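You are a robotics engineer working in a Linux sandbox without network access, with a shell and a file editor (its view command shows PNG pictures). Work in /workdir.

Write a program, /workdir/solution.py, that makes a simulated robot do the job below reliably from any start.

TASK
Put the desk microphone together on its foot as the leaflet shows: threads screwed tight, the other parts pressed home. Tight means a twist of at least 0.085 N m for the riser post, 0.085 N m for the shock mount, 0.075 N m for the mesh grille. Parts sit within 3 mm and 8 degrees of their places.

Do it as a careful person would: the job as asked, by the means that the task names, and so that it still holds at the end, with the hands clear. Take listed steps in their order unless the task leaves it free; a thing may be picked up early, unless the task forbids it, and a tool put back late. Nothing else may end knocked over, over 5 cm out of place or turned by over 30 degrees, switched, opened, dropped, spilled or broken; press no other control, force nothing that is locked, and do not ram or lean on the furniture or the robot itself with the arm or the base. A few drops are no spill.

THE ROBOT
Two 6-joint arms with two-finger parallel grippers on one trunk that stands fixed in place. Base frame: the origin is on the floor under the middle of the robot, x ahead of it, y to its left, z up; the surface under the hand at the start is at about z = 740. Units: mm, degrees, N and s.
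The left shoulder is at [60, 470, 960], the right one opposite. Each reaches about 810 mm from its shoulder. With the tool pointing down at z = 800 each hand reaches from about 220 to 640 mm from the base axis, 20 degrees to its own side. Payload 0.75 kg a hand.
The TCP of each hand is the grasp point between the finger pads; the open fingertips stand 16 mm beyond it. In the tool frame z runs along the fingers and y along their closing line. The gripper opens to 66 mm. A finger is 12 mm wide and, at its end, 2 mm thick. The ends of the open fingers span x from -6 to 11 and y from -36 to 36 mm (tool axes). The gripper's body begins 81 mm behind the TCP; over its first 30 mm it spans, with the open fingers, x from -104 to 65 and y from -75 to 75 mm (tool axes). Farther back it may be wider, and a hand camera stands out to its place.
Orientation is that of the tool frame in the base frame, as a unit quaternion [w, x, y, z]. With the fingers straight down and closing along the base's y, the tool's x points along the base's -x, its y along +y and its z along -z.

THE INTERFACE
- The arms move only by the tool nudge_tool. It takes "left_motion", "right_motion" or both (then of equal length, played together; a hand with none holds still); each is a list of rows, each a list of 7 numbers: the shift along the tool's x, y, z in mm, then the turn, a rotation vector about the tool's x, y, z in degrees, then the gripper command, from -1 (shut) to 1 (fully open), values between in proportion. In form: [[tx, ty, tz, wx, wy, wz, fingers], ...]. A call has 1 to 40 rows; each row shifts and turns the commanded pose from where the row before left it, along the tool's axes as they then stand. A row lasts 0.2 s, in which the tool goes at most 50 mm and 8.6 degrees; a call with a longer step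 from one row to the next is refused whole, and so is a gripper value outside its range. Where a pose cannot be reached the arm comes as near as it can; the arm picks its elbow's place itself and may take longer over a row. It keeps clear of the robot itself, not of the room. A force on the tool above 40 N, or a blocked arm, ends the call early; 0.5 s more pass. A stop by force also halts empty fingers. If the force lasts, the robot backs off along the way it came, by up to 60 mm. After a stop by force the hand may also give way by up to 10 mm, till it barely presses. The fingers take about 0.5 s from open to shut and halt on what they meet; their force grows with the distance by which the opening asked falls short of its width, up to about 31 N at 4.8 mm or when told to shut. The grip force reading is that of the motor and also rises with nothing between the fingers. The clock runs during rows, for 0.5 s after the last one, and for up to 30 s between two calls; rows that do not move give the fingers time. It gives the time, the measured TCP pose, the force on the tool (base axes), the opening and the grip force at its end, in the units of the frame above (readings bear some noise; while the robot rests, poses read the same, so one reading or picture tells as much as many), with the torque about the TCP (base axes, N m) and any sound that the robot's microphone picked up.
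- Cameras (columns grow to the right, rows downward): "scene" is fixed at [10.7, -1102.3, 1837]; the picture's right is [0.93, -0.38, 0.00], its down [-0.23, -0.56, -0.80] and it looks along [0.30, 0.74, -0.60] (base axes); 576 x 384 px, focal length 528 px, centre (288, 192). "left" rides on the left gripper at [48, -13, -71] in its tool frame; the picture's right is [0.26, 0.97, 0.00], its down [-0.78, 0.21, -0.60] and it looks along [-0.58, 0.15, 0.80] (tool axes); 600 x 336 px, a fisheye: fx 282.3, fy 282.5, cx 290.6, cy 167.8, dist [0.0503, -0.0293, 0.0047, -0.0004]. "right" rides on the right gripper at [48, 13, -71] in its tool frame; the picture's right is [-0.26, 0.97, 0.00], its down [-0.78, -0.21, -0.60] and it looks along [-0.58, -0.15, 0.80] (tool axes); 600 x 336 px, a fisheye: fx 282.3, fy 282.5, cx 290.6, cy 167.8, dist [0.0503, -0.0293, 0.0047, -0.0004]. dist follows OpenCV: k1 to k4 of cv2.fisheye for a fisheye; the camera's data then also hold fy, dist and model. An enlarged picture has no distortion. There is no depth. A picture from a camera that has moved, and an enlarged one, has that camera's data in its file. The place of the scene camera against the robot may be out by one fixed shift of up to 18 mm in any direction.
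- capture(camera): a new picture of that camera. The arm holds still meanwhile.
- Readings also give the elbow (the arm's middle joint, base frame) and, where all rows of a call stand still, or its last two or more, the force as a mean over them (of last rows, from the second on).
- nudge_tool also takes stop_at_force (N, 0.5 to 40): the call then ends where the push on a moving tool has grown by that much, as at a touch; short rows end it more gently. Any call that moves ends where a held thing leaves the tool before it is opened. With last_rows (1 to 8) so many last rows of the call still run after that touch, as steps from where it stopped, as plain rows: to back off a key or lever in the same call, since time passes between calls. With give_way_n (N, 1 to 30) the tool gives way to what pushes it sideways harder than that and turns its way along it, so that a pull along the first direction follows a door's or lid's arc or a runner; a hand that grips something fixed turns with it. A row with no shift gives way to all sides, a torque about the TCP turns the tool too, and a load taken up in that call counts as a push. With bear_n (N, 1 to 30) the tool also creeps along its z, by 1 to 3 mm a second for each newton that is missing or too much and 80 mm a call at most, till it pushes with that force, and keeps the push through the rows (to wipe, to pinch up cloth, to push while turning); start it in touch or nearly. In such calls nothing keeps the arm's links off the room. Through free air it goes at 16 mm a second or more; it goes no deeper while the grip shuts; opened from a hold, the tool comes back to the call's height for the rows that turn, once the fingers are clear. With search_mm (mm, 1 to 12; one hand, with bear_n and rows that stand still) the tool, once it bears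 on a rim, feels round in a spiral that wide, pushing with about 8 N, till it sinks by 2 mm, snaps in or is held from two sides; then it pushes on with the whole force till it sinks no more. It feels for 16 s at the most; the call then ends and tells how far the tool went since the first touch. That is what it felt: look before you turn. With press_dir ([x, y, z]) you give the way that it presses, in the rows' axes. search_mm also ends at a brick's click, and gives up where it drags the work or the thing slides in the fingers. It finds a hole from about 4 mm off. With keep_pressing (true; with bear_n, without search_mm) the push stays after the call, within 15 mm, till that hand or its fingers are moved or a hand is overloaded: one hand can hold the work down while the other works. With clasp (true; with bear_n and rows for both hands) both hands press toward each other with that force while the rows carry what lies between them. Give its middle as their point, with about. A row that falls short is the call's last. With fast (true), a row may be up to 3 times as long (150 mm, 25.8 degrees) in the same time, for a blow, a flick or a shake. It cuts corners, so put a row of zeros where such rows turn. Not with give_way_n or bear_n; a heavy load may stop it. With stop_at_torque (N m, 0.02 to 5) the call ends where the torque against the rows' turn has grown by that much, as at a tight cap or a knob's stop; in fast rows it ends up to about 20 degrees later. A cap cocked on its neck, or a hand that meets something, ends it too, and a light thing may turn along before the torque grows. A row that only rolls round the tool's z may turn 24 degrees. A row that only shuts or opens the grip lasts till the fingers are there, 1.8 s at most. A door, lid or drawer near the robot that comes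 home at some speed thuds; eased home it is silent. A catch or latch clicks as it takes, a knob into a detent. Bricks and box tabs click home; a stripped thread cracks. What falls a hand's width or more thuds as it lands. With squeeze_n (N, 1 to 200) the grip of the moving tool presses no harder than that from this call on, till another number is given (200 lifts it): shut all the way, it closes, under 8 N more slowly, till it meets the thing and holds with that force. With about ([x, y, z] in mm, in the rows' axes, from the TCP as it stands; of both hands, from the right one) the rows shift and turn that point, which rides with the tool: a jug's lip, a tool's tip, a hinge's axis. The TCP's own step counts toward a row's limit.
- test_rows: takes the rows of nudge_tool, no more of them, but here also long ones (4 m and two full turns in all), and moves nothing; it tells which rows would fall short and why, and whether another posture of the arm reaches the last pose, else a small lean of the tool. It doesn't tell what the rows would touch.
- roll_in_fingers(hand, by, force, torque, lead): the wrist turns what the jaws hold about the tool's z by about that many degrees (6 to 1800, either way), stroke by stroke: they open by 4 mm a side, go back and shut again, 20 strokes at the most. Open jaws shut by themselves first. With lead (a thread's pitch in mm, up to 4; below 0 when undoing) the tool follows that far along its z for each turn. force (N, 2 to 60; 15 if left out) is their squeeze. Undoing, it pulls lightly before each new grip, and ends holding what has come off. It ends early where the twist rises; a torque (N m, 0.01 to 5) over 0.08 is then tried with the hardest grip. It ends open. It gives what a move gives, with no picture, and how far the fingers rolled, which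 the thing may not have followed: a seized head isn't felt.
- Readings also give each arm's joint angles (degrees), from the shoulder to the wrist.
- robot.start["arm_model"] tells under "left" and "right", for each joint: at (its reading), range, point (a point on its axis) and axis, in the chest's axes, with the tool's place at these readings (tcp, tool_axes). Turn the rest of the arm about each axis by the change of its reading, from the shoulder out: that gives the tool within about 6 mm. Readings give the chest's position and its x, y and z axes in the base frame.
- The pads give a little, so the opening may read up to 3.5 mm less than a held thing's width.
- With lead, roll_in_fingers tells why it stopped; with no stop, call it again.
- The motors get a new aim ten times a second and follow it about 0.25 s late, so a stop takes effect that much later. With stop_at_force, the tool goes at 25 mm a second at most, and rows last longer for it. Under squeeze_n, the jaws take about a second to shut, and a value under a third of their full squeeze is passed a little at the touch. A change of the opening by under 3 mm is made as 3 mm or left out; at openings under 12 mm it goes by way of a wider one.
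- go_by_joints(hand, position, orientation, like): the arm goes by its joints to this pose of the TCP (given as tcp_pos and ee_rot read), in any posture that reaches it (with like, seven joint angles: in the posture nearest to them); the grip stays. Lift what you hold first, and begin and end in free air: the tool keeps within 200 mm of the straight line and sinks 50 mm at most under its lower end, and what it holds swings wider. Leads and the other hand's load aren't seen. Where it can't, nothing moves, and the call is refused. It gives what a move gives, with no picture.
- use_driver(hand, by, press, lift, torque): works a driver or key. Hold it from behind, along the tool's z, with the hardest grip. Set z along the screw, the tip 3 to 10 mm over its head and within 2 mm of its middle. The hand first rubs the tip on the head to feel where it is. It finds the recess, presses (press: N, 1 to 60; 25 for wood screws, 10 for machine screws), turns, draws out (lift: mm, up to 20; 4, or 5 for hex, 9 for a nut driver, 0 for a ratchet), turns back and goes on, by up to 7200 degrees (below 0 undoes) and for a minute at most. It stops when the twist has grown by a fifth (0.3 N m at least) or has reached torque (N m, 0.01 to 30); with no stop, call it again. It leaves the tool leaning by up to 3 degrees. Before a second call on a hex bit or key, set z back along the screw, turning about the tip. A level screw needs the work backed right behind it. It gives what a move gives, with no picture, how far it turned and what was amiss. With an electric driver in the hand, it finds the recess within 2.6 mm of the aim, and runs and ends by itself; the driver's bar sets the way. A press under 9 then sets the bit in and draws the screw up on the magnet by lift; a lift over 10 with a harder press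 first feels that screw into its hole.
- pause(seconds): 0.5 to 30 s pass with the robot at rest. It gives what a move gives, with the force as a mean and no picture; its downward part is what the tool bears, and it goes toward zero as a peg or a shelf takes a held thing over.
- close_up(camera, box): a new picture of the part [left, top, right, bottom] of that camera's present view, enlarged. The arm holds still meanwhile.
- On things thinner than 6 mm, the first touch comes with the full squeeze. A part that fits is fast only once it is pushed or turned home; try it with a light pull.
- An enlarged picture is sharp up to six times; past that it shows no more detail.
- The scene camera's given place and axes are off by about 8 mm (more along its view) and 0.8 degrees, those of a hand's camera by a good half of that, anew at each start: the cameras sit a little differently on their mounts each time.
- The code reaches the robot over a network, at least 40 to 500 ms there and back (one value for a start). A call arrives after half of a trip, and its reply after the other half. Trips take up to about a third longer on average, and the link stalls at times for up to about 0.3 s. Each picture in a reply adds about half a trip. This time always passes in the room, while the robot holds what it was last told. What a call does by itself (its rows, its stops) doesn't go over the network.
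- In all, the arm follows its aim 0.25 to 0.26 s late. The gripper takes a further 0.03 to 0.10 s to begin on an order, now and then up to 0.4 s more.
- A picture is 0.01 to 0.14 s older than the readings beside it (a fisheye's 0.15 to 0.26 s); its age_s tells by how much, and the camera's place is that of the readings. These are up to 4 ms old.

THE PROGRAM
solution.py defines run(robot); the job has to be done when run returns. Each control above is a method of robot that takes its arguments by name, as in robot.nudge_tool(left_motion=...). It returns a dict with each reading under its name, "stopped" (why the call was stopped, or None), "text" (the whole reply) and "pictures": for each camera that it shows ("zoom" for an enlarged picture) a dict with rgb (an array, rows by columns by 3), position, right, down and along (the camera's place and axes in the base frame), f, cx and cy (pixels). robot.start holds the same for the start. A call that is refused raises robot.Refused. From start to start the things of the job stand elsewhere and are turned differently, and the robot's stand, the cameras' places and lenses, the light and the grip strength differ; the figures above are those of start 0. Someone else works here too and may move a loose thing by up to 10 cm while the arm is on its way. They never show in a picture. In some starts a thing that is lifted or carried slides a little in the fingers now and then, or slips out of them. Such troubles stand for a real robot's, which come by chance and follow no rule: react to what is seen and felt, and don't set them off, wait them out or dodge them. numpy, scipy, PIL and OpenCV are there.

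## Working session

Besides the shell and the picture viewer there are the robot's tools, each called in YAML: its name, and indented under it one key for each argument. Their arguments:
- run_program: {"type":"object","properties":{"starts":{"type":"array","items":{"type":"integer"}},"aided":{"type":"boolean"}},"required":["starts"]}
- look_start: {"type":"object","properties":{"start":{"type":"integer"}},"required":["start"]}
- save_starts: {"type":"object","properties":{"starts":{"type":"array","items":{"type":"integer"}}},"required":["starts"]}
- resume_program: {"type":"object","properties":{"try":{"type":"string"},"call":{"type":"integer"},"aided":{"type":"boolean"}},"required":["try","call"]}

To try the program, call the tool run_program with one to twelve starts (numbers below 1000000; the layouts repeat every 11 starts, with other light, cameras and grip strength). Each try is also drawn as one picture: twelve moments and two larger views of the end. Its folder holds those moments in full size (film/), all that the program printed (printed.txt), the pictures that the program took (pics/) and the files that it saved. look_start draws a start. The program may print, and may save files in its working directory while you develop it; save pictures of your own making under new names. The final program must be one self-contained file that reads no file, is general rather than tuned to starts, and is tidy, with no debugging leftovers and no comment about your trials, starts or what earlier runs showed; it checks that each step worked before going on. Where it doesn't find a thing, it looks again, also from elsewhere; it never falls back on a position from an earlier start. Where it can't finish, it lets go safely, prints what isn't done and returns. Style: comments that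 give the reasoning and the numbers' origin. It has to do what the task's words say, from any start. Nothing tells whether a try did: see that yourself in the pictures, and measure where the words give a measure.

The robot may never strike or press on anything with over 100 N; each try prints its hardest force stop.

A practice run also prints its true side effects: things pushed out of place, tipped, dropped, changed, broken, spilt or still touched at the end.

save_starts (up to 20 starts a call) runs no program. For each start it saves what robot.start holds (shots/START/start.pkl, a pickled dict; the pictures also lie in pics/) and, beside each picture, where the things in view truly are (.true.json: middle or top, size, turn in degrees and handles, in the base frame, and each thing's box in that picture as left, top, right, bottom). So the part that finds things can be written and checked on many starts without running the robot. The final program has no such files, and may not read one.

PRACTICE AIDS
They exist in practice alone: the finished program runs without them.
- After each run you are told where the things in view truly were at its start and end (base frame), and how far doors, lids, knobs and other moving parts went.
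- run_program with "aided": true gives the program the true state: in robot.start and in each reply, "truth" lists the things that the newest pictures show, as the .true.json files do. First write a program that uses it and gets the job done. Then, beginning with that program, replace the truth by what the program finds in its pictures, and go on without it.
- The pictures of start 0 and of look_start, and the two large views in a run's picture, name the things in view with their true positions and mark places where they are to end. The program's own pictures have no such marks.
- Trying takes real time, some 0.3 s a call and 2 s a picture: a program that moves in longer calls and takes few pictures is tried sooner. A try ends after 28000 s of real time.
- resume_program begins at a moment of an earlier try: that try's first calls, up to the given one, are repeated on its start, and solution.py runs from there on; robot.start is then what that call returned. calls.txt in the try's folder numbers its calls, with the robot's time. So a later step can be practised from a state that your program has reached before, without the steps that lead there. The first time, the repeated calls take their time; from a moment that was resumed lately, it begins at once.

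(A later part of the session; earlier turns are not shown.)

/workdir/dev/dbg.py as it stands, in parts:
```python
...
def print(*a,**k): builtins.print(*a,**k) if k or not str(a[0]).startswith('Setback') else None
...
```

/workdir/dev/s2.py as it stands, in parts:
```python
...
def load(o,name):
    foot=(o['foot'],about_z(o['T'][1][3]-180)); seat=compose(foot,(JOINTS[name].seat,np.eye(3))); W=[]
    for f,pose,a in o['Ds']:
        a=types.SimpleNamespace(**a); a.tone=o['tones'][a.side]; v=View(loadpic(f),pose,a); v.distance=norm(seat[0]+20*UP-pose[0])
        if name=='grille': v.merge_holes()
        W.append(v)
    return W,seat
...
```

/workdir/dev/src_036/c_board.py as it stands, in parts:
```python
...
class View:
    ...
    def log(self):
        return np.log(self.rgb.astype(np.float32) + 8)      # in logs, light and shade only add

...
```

```bash
cd /workdir; grep -B7 -A8 "can't be brought" runs/036_start{56,62,64,65,67}/dbg.txt | cut -d/ -f2- | sed 's/036_start//; s/.dbg.txt//' | cut -c1-240
```

```text
56- 118  43   searched grille 160 0.84 [366.51 -91.99 757.36] <367 -90 760 y87 t90>
56- 122  45 study grille 1.01 0.5 [343.08 -89.29 758.12] [ 1.   -0.07  0.03] 95 <367 -90 760 y87 t90>
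56- 122  45 take grille right [42.3  58.73 57.97 22.12 85.4  39.69] 0.5 [ 0.  0. 25.]
56- 124  46   confirm grille 0.51 [ 0.23 -0.09 -1.16] [ 1.   -0.06  0.02]
56- 126  46   at [-0.2  -0.67 -1.81] [2.1 1.3 2.6]
56- 127  46   width 37.1
56- 130  47   in hand grille [0.53, 0.52, 0.48, 0.35, 0.2, 0.11, 0.25, 0.36, 0.43, 0.51, 0.53] [ 1.73  0.2  -1.09] [-0.86 -0.01 -0.52] was [ 2.32  0.   -0.91] [-0.85  0.   -0.53] 37.1
56: 130  47 TROUBLE the grille can't be brought to its place as it is held
56- 133  48   in hand grille [0.58, 0.51, 0.43, 0.31, 0.22, 0.15, 0.27, 0.31, 0.43, 0.44, 0.58] [ 2.05  0.39 -1.85] [-0.86 -0.02 -0.52] was [ 1.73  0.2  -1.09] [-0.86 -0.01 -0.52] 37.1
56- 135  49   in hand grille [0.52, 0.46, 0.44, 0.33, 0.23, 0.1, 0.26, 0.31, 0.47, 0.43, 0.52] [ 1.75  0.45 -1.09] [-0.85 -0.02 -0.52] was [ 2.05  0.39 -1.85] [-0.86 -0.02 -0.52] 37.0
56- 139  49 put grille [45.27 55.32 65.31  0.19 90.79 -1.58] [0.55 0.18 0.63] [-7.7 -7.8  2.8]
56- 146  51 study foot 1.13 0.61 [482.26  65.24 748.14] [0. 0. 1.] 77 <479 67 764 y167 t0>
56- 146  51 take foot left [ 39.28  55.46  54.81   0.4   69.74 116.16] 1.0 [0, 50, 24]
56- 148  52   confirm foot 0.66 [-0.31  0.09 -0.05] [0.01 0.02 1.  ]
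56- 151  52   at [-1.33 -1.19 -0.32] [ 0.6 -1.2  3.5]
56- 152  52   width 20.7
--
62- 579 139 STATE begin_grille 579
62- 584 141 study grille 1.02 0.57 [ 433.72 -122.41  766.1 ] [ 0.51 -0.86  0.04] 43 <446 -146 768 y38 t89>
62- 584 141 take grille right [28.87 47.66 78.92 34.5  60.43 68.99] 0.6 [ 0.  0. 25.]
62- 586 142   confirm grille 0.58 [ 0.48  0.19 -0.67] [ 0.51 -0.86  0.04]
62- 589 142   at [ 0.69 -0.31 -0.15] [-2.6 -1.8  2.3]
62- 590 142   width 36.5
62- 593 143   in hand grille [0.6, 0.63, 0.53, 0.28, 0.14, 0.08, 0.27, 0.37, 0.37, 0.38, 0.63] [ 3.69 -0.08 -6.79] [-0.87 -0.01 -0.49] was [ 1.99  0.   -2.72] [-0.85  0.   -0.53] 35.3
62: 593 143 TROUBLE the grille can't be brought to its place as it is held
62- 596 144   in hand grille [0.66, 0.36, 0.64, 0.29, 0.26, 0.2, 0.32, 0.34, 0.46, 0.39, 0.66] [ 3.75 -0.19 -6.6 ] [-0.88 -0.01 -0.48] was [ 3.69 -0.08 -6.79] [-0.87 -0.01 -0.49] 35.3
62- 598 145   in hand grille [0.62, 0.3, 0.55, 0.44, 0.14, 0.09, 0.3, 0.27, 0.39, 0.44, 0.62] [ 3.55 -0.16 -5.27] [-0.89 -0.   -0.46] was [ 3.75 -0.19 -6.6 ] [-0.88 -0.01 -0.48] 35.3
62- 602 145 put grille [18.89 49.71 75.45  1.61 81.85  3.13] [-1.81 -0.39  0.14] [3.6 1.9 2.6]
62- 609 147 study foot 1.09 0.64 [304.39   5.47 740.71] [-0.  0.  1.] -57 <303 4 756 y32 t0>
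62- 609 147 STATE begin_grille 609
62- 614 149 study grille 1.04 0.58 [ 429.85 -334.43  760.11] [0.96 0.27 0.01] 113 <454 -329 760 y105 t90>
62- 614 149 take grille right [20.68 55.26 66.61 -1.51 92.8   7.04] 1.2 [ 0.  0. 25.]
62- 616 150   confirm grille 0.55 [-0.3  -0.46 -0.65] [0.96 0.27 0.01]
62- 618 150   at [-2.35  0.21 -0.01] [14.1  5.6 -5.6]
62- 619 150   width 37.4
62- 622 151   in hand grille [0.25, 0.18, 0.22, 0.11, 0.15, 0.13, 0.16, 0.19, 0.23, 0.13, 0.28] [ 4.02  0.37 -7.78] [-0.91 -0.02 -0.41] was [4.71 0.   1.28] [-0.82 -0.   -0.57] 36.6
62: 622 151 TROUBLE the grille can't be brought to its place as it is held
62- 625 152   in hand grille [0.33, 0.3, 0.24, 0.37, 0.26, 0.25, 0.2, 0.26, 0.27, 0.24, 0.37] [2.48 0.25 6.3 ] [-0.94 -0.03 -0.33] was [ 4.02  0.37 -7.78] [-0.91 -0.02 -0.41] 36.6
62- 627 153   in hand grille [0.27, 0.06, 0.23, 0.14, 0.15, 0.17, 0.21, 0.12, 0.13, 0.18, 0.27] [2.9  0.27 6.39] [-0.95 -0.03 -0.32] was [2.48 0.25 6.3 ] [-0.94 -0.03 -0.33] 36.5
62- 629 153 TROUBLE the right arm was stopped: stopped in row 4 (right hand): the held thing left the tool; the commanded pose is now the measured one
62- 657 165 found foam 1.11 [551.58 -75.18 774.78] [ 0.02 -0.01  1.  ] <551 -77 778 y-153 t0>
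62- 657 165 found filter 1.05 [643.33 -75.89 764.8 ] [-0.01 -1.    0.  ] <643 -48 765 y0 t90>
62- 657 165 found grille 1.05 [ 441.36 -195.76  766.17] [ 0.24 -0.13 -0.96] <441 -197 765 y66 t166>
62- 661 167 study foot 1.1 0.68 [304.6    5.6  740.84] [-0.  0.  1.] -56 <303 4 756 y32 t0>
62- 661 167 STATE begin_grille 661
--
64- 432 102 STATE begin_grille 432
64- 437 104 study grille 1.06 0.6 [ 458.35 -176.72  767.56] [ 0.99 -0.13  0.  ] 86 <489 -182 768 y83 t90>
64- 437 104 take grille right [26.86 63.59 45.13 19.17 92.22 30.17] 1.4 [ 0.  0. 25.]
64- 439 105   confirm grille 0.54 [ 0.89  1.2  -0.84] [ 0.99 -0.13 -0.  ]
64- 442 105   at [-0.52 -0.99  0.06] [18.9  9.3 -5.4]
64- 443 105   width 37.6
64- 446 106   in hand grille [0.63, 0.32, 0.59, 0.22, 0.12, 0.1, 0.29, 0.36, 0.54, 0.29, 0.63] [ 3.19 -0.12  2.94] [-0.93 -0.   -0.37] was [3.19 0.   2.04] [-0.89  0.   -0.46] 37.6
64: 446 106 TROUBLE the grille can't be brought to its place as it is held
64- 449 107   in hand grille [0.65, 0.37, 0.62, 0.28, 0.22, 0.26, 0.38, 0.16, 0.37, 0.37, 0.65] [ 2.85 -0.01  3.32] [-0.92  0.   -0.38] was [ 3.19 -0.12  2.94] [-0.93 -0.   -0.37] 37.6
64- 451 108   in hand grille [0.62, 0.35, 0.56, 0.41, 0.1, 0.11, 0.29, 0.12, 0.29, 0.57, 0.62] [ 2.55 -0.03  3.63] [-0.92  0.01 -0.4 ] was [ 2.85 -0.01  3.32] [-0.92  0.   -0.38] 37.6
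64- 455 108 put grille [43.96 47.4  78.27 -0.69 78.   -0.46] [ 0.29 -0.42  0.25] [-2.  -2.9  4.6]
64- 462 110 study foot 1.1 0.65 [300.39   5.91 739.65] [-0. -0.  1.] -52 <305 3 756 y37 t0>
64- 462 110 STATE begin_grille 462
64- 467 112 study grille 1.02 0.58 [ 349.75 -201.65  758.91] [0.69 0.72 0.  ] -47 <373 -186 760 y-41 t90>
64- 467 112 take grille right [43.2  58.18 62.69 -0.36 97.06 -3.6 ] 0.6 [ 0.  0. 25.]
64- 469 113   confirm grille 0.61 [-0.13  0.   -0.21] [ 0.69  0.72 -0.  ]
--
65- 388  86 check body 0.51 [ 0.12 -0.2   1.71] 0.3 foot [288.    16.86 738.68] <290 16 849 y4 t0> <290 16 756 y20 t0> 0.76
65- 388  86 STATE begin_capsule 388
65- 393  88 study capsule 1.06 0.73 [ 441.75 -137.81  752.77] [-1.   -0.01 -0.01] -90 <426 -140 753 y90 t91>
65- 393  88 take capsule right [ 54.11  38.31 102.27 -55.16  33.71 -82.03] 2.7 [ 0.  0. 20.]
65- 395  89   confirm capsule 0.7 [-0.02 -0.83  0.19] [-1.   -0.01 -0.01]
65- 397  89   at [-0.61  0.1  -0.45] [-4.7 -5.4  4.1]
65- 398  89   width 24.5
65: 399  89 TROUBLE the capsule can't be brought to its place as it is held
65- 402  90   in hand capsule [0.81, 0.6, 0.64, 0.28, 0.1, 0.09, 0.22, 0.42, 0.39, 0.73, 0.81] [ 0.56 -0.27  8.57] [-0.85  0.01 -0.53] was [1.58 0.   7.27] [-0.85 -0.   -0.52] 24.5
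65- 404  91   in hand capsule [0.81, 0.68, 0.47, 0.35, 0.1, 0.14, 0.36, 0.37, 0.59, 0.67, 0.81] [ 0.42 -0.52  8.75] [-0.84  0.01 -0.54] was [ 0.56 -0.27  8.57] [-0.85  0.01 -0.53] 24.5
65- 410  91 put capsule [  20.28   41.67  112.72   74.61   60.61 -150.13] [-1.02 -0.74 -0.34] [-5.7 -2.1  4.8]
65- 417  93 study foot 1.08 0.41 [288.09  16.43 738.78] [0.   0.01 1.  ] -70 <290 16 756 y20 t0>
65- 417  93 STATE begin_capsule 417
65- 422  95 study capsule 1.21 0.74 [ 350.96 -181.29  739.72] [0. 0. 1.] 79 <350 -182 755 y44 t0>
65- 422  95 take capsule right [ 45.38  32.1  104.7   -0.17  43.32 -33.02] 0.0 [ 0.  0. 20.]
65- 424  96   confirm capsule 0.83 [ 0.07  0.22 -0.5 ] [0.   0.01 1.  ]
--
65- 659 142 STATE begin_filter 659
65- 664 144 study filter 1.12 0.67 [646.36 -44.94 764.83] [-0. -1.  0.] 137 <645 -147 765 y-1 t90>
65- 664 144 take filter right [ 29.87  68.93  32.27  -1.54  56.49 -61.12] 4.6 [  0.   0. 100.]
65- 666 145   confirm filter 0.8 [-0.27 -0.13 -0.76] [-0.01 -1.    0.01]
65- 673 145   at [ 0.89 -0.44 -1.18] [-10.7  -7.8   1.8]
65- 674 145   width 5.3
65- 677 146   in hand filter [0.7, 0.73, 0.34, 0.56, 0.52, 0.31, 0.57, 0.31, 0.47, 0.37, 0.73] [ 4.75 -0.14 -1.2 ] [ 0.99  0.   -0.16] was [3.59 0.   4.8 ] [ 0.98  0.   -0.19] 5.3
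65: 677 146 TROUBLE the filter can't be brought to its place as it is held
65- 680 147   in hand filter [0.77, 0.6, 0.46, 0.66, 0.65, 0.61, 0.56, 0.52, 0.44, 0.42, 0.77] [ 4.44 -0.24 -1.47] [ 0.99  0.01 -0.13] was [ 4.75 -0.14 -1.2 ] [ 0.99  0.   -0.16] 5.3
65- 682 148   in hand filter [0.78, 0.64, 0.46, 0.6, 0.55, 0.48, 0.54, 0.51, 0.48, 0.41, 0.78] [ 4.45 -0.29 -2.03] [ 0.99  0.01 -0.12] was [ 4.44 -0.24 -1.47] [ 0.99  0.01 -0.13] 5.3
65- 686 148 put filter [36.65 44.5  81.42 19.64 74.57 81.19] [ 0.28 -1.33 -0.07] [3.8 2.  3.6]
65- 693 150 study foot 1.05 0.59 [287.02  17.65 738.43] [ 0. -0.  1.] -68 <289 17 756 y21 t0>
65- 693 150 STATE begin_filter 693
65- 698 152 study filter 1.21 0.66 [ 415.75 -241.47  749.48] [-0.54  0.84 -0.03] 157 <363 -160 746 y-148 t91>
65- 698 152 take filter right [ 50.45  39.12  97.21 -30.46  55.14 -51.62] 2.0 [ 0.  0. 38.]
65- 700 153   confirm filter 0.76 [-0.42  0.34  0.15] [-0.54  0.84 -0.03]
--
67- 107  38 study foot 1.14 0.54 [482.04  63.97 748.23] [0.01 0.   1.  ] 77 <479 67 764 y167 t0>
67- 112  40 study grille 0.94 0.5 [343.12 -90.28 757.81] [ 1.   -0.09  0.01] 108 <367 -90 760 y87 t90>
67- 112  40 take grille right [41.7  61.91 52.91 23.26 91.05 42.47] 0.6 [ 0.  0. 25.]
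67- 114  41   confirm grille 0.5 [-0.16 -0.17 -1.16] [ 1.   -0.08  0.01]
67- 118  41   at [ 0.26  0.12 -1.32] [13.4 12.1 -5.6]
67- 119  41   width 37.4
67- 122  42   in hand grille [0.52, 0.53, 0.49, 0.44, 0.22, 0.12, 0.25, 0.35, 0.53, 0.53, 0.53] [ 1.18  0.11 -1.42] [-0.85  0.01 -0.52] was [ 1.57  0.   -1.2 ] [-0.82  0.   -0.57] 37.4
67: 122  42 TROUBLE the grille can't be brought to its place as it is held
67- 125  43   in hand grille [0.62, 0.56, 0.48, 0.47, 0.4, 0.16, 0.28, 0.32, 0.31, 0.51, 0.62] [ 1.01  0.07 -1.43] [-0.85  0.02 -0.53] was [ 1.18  0.11 -1.42] [-0.85  0.01 -0.52] 37.4
67- 128  44   in hand grille [0.52, 0.38, 0.52, 0.44, 0.4, 0.16, 0.31, 0.31, 0.3, 0.53, 0.53] [ 0.9  -0.   -1.59] [-0.77  0.02 -0.64] was [ 1.01  0.07 -1.43] [-0.85  0.02 -0.53] 37.4
67- 132  44 put grille [   3.56   52.05   79.8    37.65   85.65 -142.57] [-0.59 -1.01 -3.79] [-9.2 -1.7 10.1]
67- 139  46 study foot 1.11 0.51 [481.91  64.26 748.22] [0.01 0.   1.  ] 77 <479 67 764 y167 t0>
67- 139  46 take foot left [ 39.4   55.86  53.98   0.41  70.56 116.63] 1.0 [0, 50, 24]
67- 141  47   confirm foot 0.63 [-0.1   0.38 -0.55] [0.01 0.02 1.  ]
67- 143  47   at [-0.88  0.24 -1.61] [ 2.5 -1.4  2.6]
67- 144  47   width 20.7
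```

```bash
cd /workdir; for s in 63 64 65 67; do grep -E -B2 "twist" runs/036_start$s/dbg.txt | grep -E "stroke|twist" | cut -c1-150; echo; done; python3 - <<'E'
import pickle
L=pickle.load(open('runs/036_start64/log.pkl','rb'))
import re
ks=[int(l.split()[0]) for l in open('runs/036_start64/dbg.txt') if 'twist' in l]
for k0 in ks[-2:]:
  for k in range(k0-8,k0+1):
    n,kw,r=L[k]; side='right' if 'right_motion' in kw else 'left'; m=kw.get(side+'_motion')
    g=[t for t in r.get('truth') or [] if 'grille' in t['name'] or 'foot' in t['name']]
    print(k,n,m and len(m),m and round(sum(x[5] for x in m),1),r.get(side+'_joint angles'),r.get(side+'_ft_torque'),r.get(side+'_gripper_width'),r.get(side+'_finger_force'),[t['yaw'] for t in g],str(r.get('stopped'))[:10])
  print()
E
```

```text
 225  55   stroke 16 True 3.5 [ 0.09  0.54 -0.83] F [ 2.1 -3.9  1.8] Tz 0.20 w 19.0 <301 6 784 y-44 t0> <301 6 756 y37 t0> stopped in row 3 (left hand
 230  55   twist 0.08 <301 6 784 y-45 t0>
 238  56   stroke 2 True 3.7 [ 0.09 -0.39 -1.27] F [ 0.5 -0.9  2.7] Tz 0.16 w 18.7 <301 6 784 y-39 t0> <301 6 756 y37 t0> stopped in row 2 (left hand)
 243  56   twist 0.229 <301 6 784 y-45 t0>
 335  72   stroke 60 True 3.3 [0.3  0.69 0.4 ] F [ 1.4 -3.6  3.4] Tz 0.17 w 55.4 <299 6 817 y-154 t0> <299 6 756 y36 t0> stopped in row 9 (left hand):
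 340  72   twist 0.431 <298 6 817 y-162 t0>
 604 129   stroke 54 True 2.9 [-0.55  0.23 -0.4 ] F [-0.5  0.5 -0.3] Tz 0.14 w 39.0 <298 6 903 y-69 t0> <298 6 756 y34 t0> stopped in row 8 (left hand
 609 129   twist 0.089 <298 6 903 y-75 t0>
 616 130   stroke 3 True 4.0 [ 0.3   0.25 -0.27] F [-0.9  3.5 -0.7] Tz 0.14 w 38.5 <298 6 903 y-70 t0> <298 6 756 y34 t0> stopped in row 3 (left hand)
 621 130   twist 0.25 <298 6 903 y-75 t0>

 221  59   stroke 18 True 3.6 [ 0.16  0.14 -0.69] F [ 2.2 -2.6  2.1] Tz 0.21 w 18.8 <305 4 784 y-134 t0> <305 4 756 y38 t0> stopped in row 3 (left han
 226  59   twist 0.207 <305 4 784 y-135 t0>
 320  75   stroke 56 True 3.4 [-0.51 -0.65  0.38] F [ 2.6 -4.7  0.8] Tz 0.15 w 55.7 <305 3 817 y-149 t0> <305 3 756 y37 t0> stopped in row 8 (left han
 325  75   twist 0.176 <304 3 817 y-164 t0>
 565 128   stroke 11 True 3.8 [-0.83  0.16  0.88] F [-1.1 -3.2 -0.7] Tz 0.15 w 39.0 <305 2 903 y2 t0> <305 2 756 y36 t0> stopped in row 3 (right hand)
 570 128   twist 0.089 <305 2 903 y-2 t0>
 578 129   stroke 7 True 2.5 [-1.66  0.41  0.85] F [-0.2 -0.8  0. ] Tz 0.05 w 38.4 <305 2 903 y-2 t0> <305 2 756 y36 t0> stopped in row 3 (right hand)
 583 129   twist 0.119 <305 3 903 y-3 t0>

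 192  50   stroke 12 True 3.2 [ 0.25  1.22 -0.87] F [-0.1  1.5  0. ] Tz 0.17 w 18.9 <303 10 784 y1 t0> <303 10 756 y34 t0> stopped in row 3 (left hand
 197  50   twist 0.197 <303 10 784 y-2 t0>
 294  66   stroke 59 True 3.3 [ 1.86 -0.27  0.6 ] F [ 1.2 -2.2  1.2] Tz 0.13 w 55.5 <292 15 817 y-152 t0> <292 15 756 y23 t0> stopped in row 8 (left h
 299  66   twist 0.387 <290 16 817 y-160 t0>
 570 125   stroke 23 True 3.6 [-0.76 -0.02  1.02] F [-2.5 -5.  -0.4] Tz 0.17 w 39.1 <289 17 903 y115 t0> <289 17 756 y21 t0> stopped in row 4 (right h
 575 125   twist 0.094 <289 17 903 y113 t0>
 584 126   stroke 4 True 2.0 [-0.23  0.23  1.16] F [-1.1 -2.5 -0.3] Tz 0.17 w 38.1 <289 16 903 y119 t0> <289 17 756 y21 t0> stopped in row 3 (right ha
 589 126   twist 0.338 <289 17 903 y113 t0>

 274  71   stroke 20 True 3.1 [ 0.2   0.12 -0.74] F [ 2.1 -1.6  4.2] Tz 0.18 w 18.9 <299 8 784 y-138 t0> <299 8 756 y38 t0> stopped in row 3 (left han
 279  71   twist 0.18 <299 8 784 y-140 t0>
 375  86   stroke 35 True 3.1 [ 0.1  -0.77  0.78] F [ 1.9 -2.3  3. ] Tz 0.13 w 55.4 <298 8 817 y-8 t0> <298 8 756 y36 t0> stopped in row 5 (left hand)
 380  86   twist 0.307 <297 8 817 y-14 t0>
 620 133   stroke 40 True 2.1 [-0.66 -0.36 -0.37] F [0.2 2.4 1.6] Tz 0.18 w 38.2 <297 8 903 y87 t0> <297 8 756 y34 t0> stopped in row 6 (right hand): 
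 625 133   twist 0.139 <297 8 903 y87 t0>

562 nudge_tool 3 0.0 [64.3, 38.9, 0.0, 60.8, -2.9, 79.1, -137.7] [0.39, -0.18, 0.1] 38.4 15.5 [36.0, 7.0] None
563 nudge_tool 2 0.0 [64.3, 38.9, 0.0, 60.7, -2.8, 79.2, -137.7] [0.4, -0.13, 0.14] 38.2 15.7 [36.0, 6.0] None
564 nudge_tool 1 -0.4 [64.3, 38.9, 0.0, 60.8, -2.8, 79.1, -137.7] [-0.3, 0.15, 0.02] 38.2 15.7 [36.0, 6.0] None
565 nudge_tool 33 270.5 [64.4, 38.8, 0.0, 60.8, -2.9, 79.0, -126.8] [0.09, -0.09, -0.15] 39.0 18.0 [36.0, 2.0] stopped in
566 nudge_tool 1 -0.0 [64.4, 38.8, 0.0, 60.9, -3.0, 79.0, -126.9] [-0.04, 0.09, -0.16] 39.0 16.4 [36.0, 2.0] None
567 nudge_tool 3 17.9 [64.5, 38.8, 0.0, 60.9, -2.9, 78.8, -110.1] [-0.27, 0.2, 0.06] 39.0 14.1 [36.0, -2.0] None
568 nudge_tool 3 0.0 [64.5, 38.8, 0.0, 60.9, -3.0, 78.8, -110.0] [-0.23, 0.16, 0.1] 39.0 14.7 [36.0, -2.0] None
569 nudge_tool 3 0.0 [64.4, 38.8, 0.0, 60.9, -2.7, 78.8, -109.8] [-0.04, -0.04, 0.06] 55.9 0.1 [36.0, -2.0] None
570 nudge_tool 2 0.0 [64.4, 38.8, 0.0, 60.9, -2.7, 78.7, -109.8] [-0.07, -0.06, 0.02] 55.9 0.0 [36.0, -2.0] None

575 nudge_tool 3 0.0 [64.2, 38.8, 0.0, 61.1, -2.7, 78.8, -138.0] [-0.11, -0.05, -0.01] 38.8 12.1 [36.0, -2.0] None
576 nudge_tool 2 0.0 [64.2, 38.7, 0.0, 61.1, -2.7, 78.8, -138.0] [-0.16, -0.03, -0.04] 38.8 12.7 [36.0, -2.0] None
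577 nudge_tool 1 -0.2 [64.1, 38.7, 0.0, 61.1, -2.6, 78.8, -138.0] [-0.32, 0.07, -0.06] 38.8 12.6 [36.0, -2.0] None
578 nudge_tool 33 270.3 [64.3, 38.7, 0.0, 61.2, -2.6, 78.8, -130.7] [0.03, -0.05, -0.05] 38.4 14.2 [36.0, -2.0] stopped in
579 nudge_tool 1 -0.0 [64.3, 38.7, 0.0, 61.1, -2.6, 78.8, -130.9] [-0.06, 0.17, -0.03] 38.2 12.9 [36.0, -2.0] None
580 nudge_tool 3 18.0 [64.7, 38.7, 0.0, 61.2, -2.1, 78.9, -114.0] [0.17, -0.09, 0.12] 38.8 15.5 [35.0, -3.0] None
581 nudge_tool 3 0.0 [64.7, 38.8, 0.0, 61.1, -2.1, 78.9, -113.7] [0.18, -0.06, 0.12] 38.6 14.9 [35.0, -3.0] None
582 nudge_tool 3 0.0 [64.4, 38.8, 0.0, 61.1, -2.3, 78.9, -113.3] [0.1, 0.0, -0.01] 55.7 0.0 [35.0, -3.0] None
583 nudge_tool 2 0.0 [64.4, 38.8, 0.0, 61.1, -2.3, 78.9, -113.3] [0.13, 0.05, 0.0] 55.7 0.0 [35.0, -3.0] None
```

```bash
cd /workdir; cat src/c_board.py src/e_fit.py
```

```text
# ---------------------------------------------------------------------------------------------
# Pictures, the board, and the calibration of the arms on its grid
# ---------------------------------------------------------------------------------------------

# The project board as measured in pictures: 250 x 500 mm, 8 mm thick, with a 20 mm grid drawn
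# from its middle. Its own frame lies in the middle of its top, with y along the long side.
BOARD_HALF = np.array([125.0, 250.0])
BOARD_Z = TABLE_Z + 8
CELL = 20.0


def camera_pose(picture):
    u, _, v = np.linalg.svd(np.stack([picture["right"], picture["down"], picture["along"]], 1))
    return np.array(picture["position"], float), u @ v


class View:
    """A picture without distortion and the pose of its camera."""

    def __init__(self, picture, pose, arm=None):
        self.rgb, self.f, self.pose, self.arm = picture["rgb"], picture["f"], pose, arm
        self.centre = np.array([picture["cx"], picture["cy"]]) - 0.5
        self.size = np.array(self.rgb.shape[1::-1])
        self.distance = (pose[0][2] - BOARD_Z) / max(-pose[1][2, 2], 0.6)      # to what it shows, roughly
        self.plain, self.blur = self.rgb, (None, None)      # for finding edges
        self.hidden = np.zeros(self.rgb.shape[:2], np.uint8)      # behind the hand's own fingers
        if arm:
            self.reading = arm.reading
            for finger in fingers(arm.width, grown=1.2):
                for piece in np.concatenate([finger[:, :-1], finger[:, 1:]]).swapaxes(0, 1):      # slice by slice
                    self.fill(self.hidden, piece, arm.mount)

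    @property
    def log(self):
        return np.log(self.rgb.astype(np.float32) + 8)      # in logs, light and shade only add

    def clues(self):
        return Clues(self)

    def project(self, points, pose=None):
        p, R = pose or self.pose
        local = (points - p) @ R
        return local[..., :2] / np.maximum(local[..., 2:], 1e-3) * self.f + self.centre

    def fill(self, mask, points, pose=None):
        """Marks the pixels of the convex thing that some points span."""
        p, R = pose or self.pose
        points = points[(points - p) @ R[:, 2] > 8]      # in front of the lens
        if len(points):
            cv2.fillConvexPoly(mask, cv2.convexHull(np.clip(self.project(points, pose), -2e4, 2e4).astype(np.int32)), 1)

    def cover(self, lumps, pose):
        """The pixels that some lumps of a shape take up."""
        mask = np.zeros_like(self.hidden)
        for points in lumps:
            self.fill(mask, points @ pose[1].T + pose[0])
        return mask

    def rays(self, pixels):
        """Directions of pixels in the camera's axes."""
        return np.concatenate([(pixels - self.centre) / self.f, np.ones(pixels.shape[:-1] + (1,))], -1)

    def shows(self, pixels, border=2):
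        return np.all((pixels >= border) & (pixels <= self.size - 1 - border), -1)

    def free(self, pixels):
        return self.shows(pixels, 4) & (self.sample(self.hidden, pixels) == 0)

    def blurred(self, step):
        """The picture in logs, fit to be read at steps of so many pixels."""
        level = int(np.round(np.log2(step)))
        if level != self.blur[0]:
            self.blur = level, cv2.GaussianBlur(np.log(self.plain.astype(np.float32) + 8), (0, 0), 0.7 * 2 ** level)
        return self.blur[1]

    def merge_holes(self):
        """A mesh's holes, 2 mm apart, would give edges everywhere. So the holes are spread over it in red and
        blue, and the wire in green: that paints it an even green, and leaves all else as it is."""
        size = int(1.3 * self.f / self.distance) * 2 + 1
        disc = cv2.getStructuringElement(cv2.MORPH_ELLIPSE, (size, size))
        self.plain = cv2.morphologyEx(self.rgb, cv2.MORPH_OPEN, disc)
        self.plain[..., 1] = cv2.morphologyEx(self.rgb[..., 1], cv2.MORPH_CLOSE, disc)

    def sample(self, image, pixels):
        """Nearest values of an image; pixels outside take the border's."""
        u, v = np.moveaxis(np.clip(pixels + 0.5, 0, self.size - 1).astype(int), -1, 0)
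        return image[v, u]


def outline_votes(view, camera, places):
    """For each place of the board's middle (camera in the board's axes), along how much of its
    outline the picture turns from the greyish board to the yellower wood."""
    smooth = cv2.GaussianBlur(view.log, (0, 0), 1.2)
    yellow = np.where(smooth.mean(-1) > np.log(55), smooth[..., 0] - smooth[..., 2], np.nan)
    points, outward = [], []
    for axis, side in itertools.product((0, 1), (-1, 1)):
        for along in np.arange(4 - BOARD_HALF[1 - axis], BOARD_HALF[1 - axis], 8):
            outward.append(side * np.eye(3)[axis])
            points.append(outward[-1] * BOARD_HALF[axis] + along * np.eye(3)[1 - axis])
    inside, outside = (view.project(places[:, None] + points + by * np.array(outward), camera) for by in (-4, 4))
    step = view.sample(yellow, outside) - view.sample(yellow, inside)
    return ((step > 0.1) & (step < 0.7) & view.shows(inside) & view.shows(outside)).sum(1)


def find_board(view):
    """The board's pose in a picture of the scene camera, as good as that camera's: some 3 cm."""
    places = np.array([[x, y, BOARD_Z] for x in range(380, 760, 4) for y in range(-300, 300, 8)])
    best = 0, None
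    for yaw in range(-12, 13, 3):
        R = about_z(yaw)
        votes = outline_votes(view, compose(inverse((np.zeros(3), R)), view.pose), places @ R)
        if votes.max() > best[0]:
            best = votes.max(), (places[votes.argmax()], R)
    return best[1] if best[0] >= 40 else None      # a fifth of the outline


def grid_points(view, camera):
    """Rays to points on the grid's faint lines, which coordinate each line fixes, and weights."""
    fine = 0.5
    x, y = np.meshgrid(*(np.arange(-half - 40, half + 40, fine) for half in BOARD_HALF), indexing="ij")
    plane = np.stack([x, y, 0 * x], -1)
    pixels = view.project(plane, camera).astype(np.float32)
    sharp = view.f * camera[0][2] / ((plane - camera[0]) ** 2).sum(-1) > 0.55      # pixels per mm
    grey = view.log.mean(-1)
    soft = cv2.GaussianBlur(view.log, (0, 0), 1.5)
    clutter = ((ndimage.gaussian_gradient_magnitude(grey, 1.6) > 0.022) | (soft.mean(-1) < np.log(60))
               | (soft[..., 0] - soft[..., 2] < 0.05))          # edges, dark things, grey things
    clutter = ndimage.maximum_filter(clutter, 7)
    usable = ndimage.minimum_filter(view.shows(pixels) & sharp & ~view.sample(clutter, pixels), 7)
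    flat = cv2.remap(grey, pixels, None, cv2.INTER_LINEAR)
    found = []
    for axis in (0, 1):
        # Lines are few grey levels above the grain, so they are smoothed along their length.
        ridge = -ndimage.gaussian_filter(flat, np.roll([1.3, 5], axis), order=np.roll([2, 0], axis))
        before, after = np.roll(ridge, 1, axis), np.roll(ridge, -1, axis)
        crest = usable & (ridge > 0.0012) & (ridge >= ndimage.maximum_filter1d(ridge, 21, axis))
        crest &= np.indices(crest.shape)[1 - axis] % 8 == 0
        exact = (before - after)[crest] / (2 * (before + after - 2 * ridge)[crest] - 1e-9) * fine
        rays = view.rays(view.project(plane[crest] + exact[:, None] * np.eye(3)[axis], camera))
        found.append((rays, np.full(len(rays), axis), np.minimum(ridge[crest] / 0.004, 1)))
    return [np.concatenate(column) for column in zip(*found)]


def fit_grid(view, camera):
    """The camera's pose in the board's frame, up to whole cells, from a guess that may be 8 degrees
    out: the fit starts on a clear patch of grid and grows from it. None without enough grid."""
    rays, axis, weight = grid_points(view, camera)
    if len(rays) < 150:
        return None

    def on_board(change):
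        p, directions = camera[0] + change[3:], rays @ (turn(change[:3]) @ camera[1]).T
        return (p - directions * (p[2] / directions[:, 2])[:, None])[:, :2]

    def across(change):
        return on_board(change)[np.arange(len(rays)), axis]

    spots = on_board(np.zeros(6))
    seeds = spots[::max(1, len(spots) // 150)]
    near = np.exp(-0.5 * (norm(seeds[:, None] - spots) / 22) ** 2)
    phase = weight * np.exp(2j * np.pi * across(np.zeros(6)) / CELL)
    waves = np.stack([near[:, axis == k] @ phase[axis == k] for k in (0, 1)], 1)
    promise = np.abs(waves).prod(1)
    prior = np.diag(1 / np.array([4, 4, 4, 30, 30, 10.0]) ** 2)
    best = 0, None
    for _ in range(3):
        seed = promise.argmax()
        promise *= norm(seeds - seeds[seed]) > 50
        first = np.r_[0, 0, 0, -np.angle(waves[seed]) * CELL / (2 * np.pi), 0]
        change = first.copy()
        for radius, limit in np.repeat([(25, 4.5), (30, 3), (40, 3), (55, 2.3), (75, 2.3), (100, 2.3), (140, 1.8),
                                        (200, 1.5), (300, 1.5), (600, 1), (600, 0.75)], 2, 0):
            now = across(change)
            J = np.stack([(across(change + 0.01 * e) - now) / 0.01 for e in np.eye(6)], 1)
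            miss = (now + CELL / 2) % CELL - CELL / 2
            w = weight * (norm(spots - seeds[seed]) < radius) * np.maximum(0, 1 - (miss / limit) ** 2) ** 2 / 0.09
            change -= np.linalg.solve(J.T @ (J * w[:, None]) + prior, J.T @ (w * miss) + prior @ (change - first))
        count = min(((np.abs(miss) < 0.4) & (axis == k)).sum() for k in (0, 1))
        if count > best[0]:
            best = count, (camera[0] + change[3:], turn(change[:3]) @ camera[1])
    return best[1] if best[0] >= 70 else None


def calibrate(arm, views, board):
    """Fits the arm's joint offsets and its camera's mount to pictures of the grid.
    Returns the board's pose as this arm finds it, and how many pictures agree with the fit."""
    seen = [(view, fit_grid(view, compose(inverse(board), view.pose))) for view in views]
    seen = [(view, camera) for view, camera in seen if camera is not None]
    if len(seen) < 4:
        return board, 0
    # Offsets of joints 2 to 6 (the first one's goes into the board's pose), the mount's shift and
    # turn, the board's shift and turn; the spreads are those that the robot's description gives.
    spread = np.r_[[3.0] * 5, [4.0] * 3, [0.4] * 3, 50, 50, 1, 5]

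    def apply(x):
        arm.offset = np.r_[0, x[:5]]
        arm.mount = arm.given_mount[0] + x[5:8], arm.given_mount[1] @ turn(x[8:11])
        return board[0] + x[11:14], board[1] @ about_z(x[14])

    def misses(x):
        to_board = inverse(apply(x))
        rows = []
        for view, camera in seen:
            p, R = compose(to_board, compose(arm.forward(view.reading + arm.offset), arm.mount))
            rows.append(np.r_[p - camera[0], turn_of(R @ camera[1].T)])
        return np.array(rows)

    def solve(x, sideways):
        cells = np.round(misses(x)[:, :2] / CELL) * CELL
        scale = np.array([sideways, sideways, 0.4, 0.06, 0.06, 0.06])
        scaled = lambda x: ((misses(x) - np.pad(cells, ((0, 0), (0, 4)))) / scale).ravel()
        # Large misses count less and less, so that one bad picture does not spoil the rest.
        return least_squares(lambda x: np.r_[np.arcsinh(scaled(x)), x / spread], x, x_scale=spread).x

    # Tilt and height don't depend on which cell is which; they fix the offsets well enough to tell.
    x = solve(np.zeros(15), 1e4)
    phase = np.angle(np.exp(2j * np.pi * misses(x)[:, :2] / CELL).sum(0)) * CELL / (2 * np.pi)
    x[11:14] += apply(x)[1] @ np.r_[phase, 0]
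    x = solve(solve(x, 2.0), 0.4)
    miss = misses(x)
    miss[:, :2] = (miss[:, :2] + CELL / 2) % CELL - CELL / 2
    agreeing = ((norm(miss[:, :3]) < 1.5) & (norm(miss[:, 3:]) < 0.3)).sum()
    # The board's outline tells the whole cells.
    board = apply(x)
    cells = CELL * np.array([[i, j, 0] for i in range(-5, 6) for j in range(-5, 6)])
    votes = 0
    for view in views:
        view.pose = compose(arm.forward(view.reading + arm.offset), arm.mount)
        votes = votes + outline_votes(view, compose(inverse(board), view.pose), cells)
    return shifted(board, board[1] @ cells[votes.argmax()]), agreeing


def join_arms(arms, boards):
    """Each arm found the board in a frame of its own. Returns the one pose of the board that puts
    both shoulders where they are given, and turns and shifts the arms to agree with it."""
    left, right = (board[1].T @ (arm.shoulder - board[0]) for arm, board in zip(arms, boards))
    R = about_z(bearing(arms[0].shoulder - arms[1].shoulder) - bearing(left - right))
    p = (arms[0].shoulder + arms[1].shoulder - R @ (left + right)) / 2
    p[2] = BOARD_Z
    for arm, board, shoulder in zip(arms, boards, (left, right)):
        arm.offset[0] = arm.sign * bearing((R @ board[1].T)[:, 0])
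        arm.shift = p + R @ shoulder - arm.shoulder
    return p, R


PARKED = np.array([-10.0, -20, 110, 0, 85, 0])      # beside the work, hand down, over the table

# Where the hand's camera looks for calibration, and how: the spot on the board (y toward the arm's
# own side), the tool's lean away from the shoulder and across that way, and its roll. Offsets show
# only in postures that differ; together the views also cover the arm's half of the board.
SURVEY = [(-70, 190, 0, 0, 0), (20, 200, 25, -20, 50), (-20, 130, 10, 25, 110), (40, 60, 35, 10, 40),
          (-60, 20, 15, -25, -10), (30, 90, 30, -10, -60), (-60, 130, -5, 15, -110), (-40, 60, 20, 20, -30)]


def survey_postures(arm, board):
    for x, y, outward, across, roll in SURVEY:
        spot = board[0] + board[1] @ [x, -arm.sign * y, 0]
        away = about_z(bearing(spot - arm.shoulder))
        for more in (0, 10, 20, 30):
            R = away @ turn([arm.sign * across, -outward - more, 0]) @ about_z(arm.sign * roll) @ TOOL_DOWN
            sight = R @ arm.mount[1] @ unit([0, -0.25, 1])      # the free part of the picture
            # The TCP stays 150 mm over the board: well above the parts even with 35 mm of error.
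            height = 150 + (R @ arm.mount[0])[2]
            p = spot + sight * height / sight[2] - R @ arm.mount[0]
            q = arm.posture((p, R))
            if q is not None and p[0] < board[0][0] + 60:
                yield q
                break


def find_edges(view, pixels, across, reach, scale):
    """Edges in the picture across the expected lines: their offsets in pixels, and how clear they
    are from 0 to 1. Reach is in mm, scale in pixels per mm."""
    step = max(0.8, reach * scale / 12)
    offsets = step * np.arange(-14, 15)
    along = across[:, ::-1] * [1, -1]
    spread = max(1.5, 0.6 * scale) * np.linspace(-1.5, 1.5, 4)      # evens out grain and the mesh's holes
    places = pixels[:, None, None] + offsets[:, None, None] * across[:, None, None] + spread[:, None] * along[:, None, None]
    colours = cv2.remap(view.blurred(step), places.reshape(len(pixels), -1, 2).astype(np.float32), None,
                        cv2.INTER_LINEAR, borderMode=cv2.BORDER_REPLICATE).reshape(places.shape[:-1] + (3,)).mean(2)
    change = colours[:, 2:] - colours[:, :-2]
    # Shadows change only the brightness, so a change of hue counts three times as much.
    grey = change.mean(-1, keepdims=True)
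    strength = np.sqrt(grey[..., 0] ** 2 + 9 * ((change - grey) ** 2).mean(-1))
    before, here, after = strength[:, :-2], strength[:, 1:-1], strength[:, 2:]
    exact = offsets[2:-2] + step * np.clip((before - after) / (2 * (before + after - 2 * here) - 1e-9), -0.5, 0.5)
    return exact, (here >= before) * (here > after) * here ** 2 / (here ** 2 + 0.12 ** 2)


def match_lines(shape, pose, view, reach):
    """Pairs the shape's lines with edges in a view. Returns the points, the direction in which each
    is measured, its miss in mm, and how well an edge supports it."""
    eye = view.pose[0]
    points, along = shape.outline((eye - pose[0]) @ pose[1])
    points, along = points @ pose[1].T + pose[0], along @ pose[1].T
    pixels = view.project(points)
    free = view.free(pixels)
    points, along, pixels = points[free], along[free], pixels[free]
    if len(points) < 8:
        return np.zeros((0, 3)), np.zeros((0, 3)), np.zeros(0), np.zeros(0)
    across = unit(view.project(points + along) - pixels)[:, ::-1] * [1, -1]
    way = unit(np.cross(along, points - eye))
    scales = ((view.project(points + way) - pixels) * across).sum(-1)
    scale = np.median(np.abs(scales))
    offsets, clear = find_edges(view, pixels, across, reach, scale)
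    weights = clear * np.exp(-0.5 * (offsets / max(0.4 * reach * scale, 0.9)) ** 2)
    miss = (weights ** 2 * offsets).sum(1) / ((weights ** 2).sum(1) + 1e-9) / scales
    return points, way, miss, weights.max(1)


def fit_pose(shape, pose, views, doubt, axes=np.eye(3), reaches=(6, 4, 3, 2, 1.5, 1, 1)):
    """Moves a shape till its lines lie on the edges in the views. Doubt is how far the first pose may
    be out, in mm along and degrees about some axes. Returns the pose and the share of its lines that
    edges support."""
    axes = np.kron(np.eye(2), axes)
    prior = axes / np.square(doubt) @ axes.T
    total = np.zeros(6)
    support = np.zeros(0)
    for reach in reaches:
        middle = pose[0] + pose[1] @ shape.middle
        A, b, support = prior.copy(), -prior @ total, np.zeros(0)
        for view in views:
            points, way, miss, weight = match_lines(shape, pose, view, reach)
            J = np.hstack([way, np.radians(np.cross(points - middle, way))])
            # Errors along a line go together, so a view counts as some 20 measurements. Each is
            # as good as 1/600 of the camera's distance, or as a third of the reach.
            error = np.hypot(norm(middle - view.pose[0]) / 600, reach / 3)
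            w = weight * 20 / max(len(points), 60) / error ** 2
            A, b, support = A + J.T @ (J * w[:, None]), b + J.T @ (w * miss), np.r_[support, weight]
        change = np.linalg.solve(A, b)
        total += change
        R = turn(change[3:]) @ pose[1]
        pose = middle + change[:3] - R @ shape.middle, R
    return pose, support.mean() if len(support) else 0.0
```

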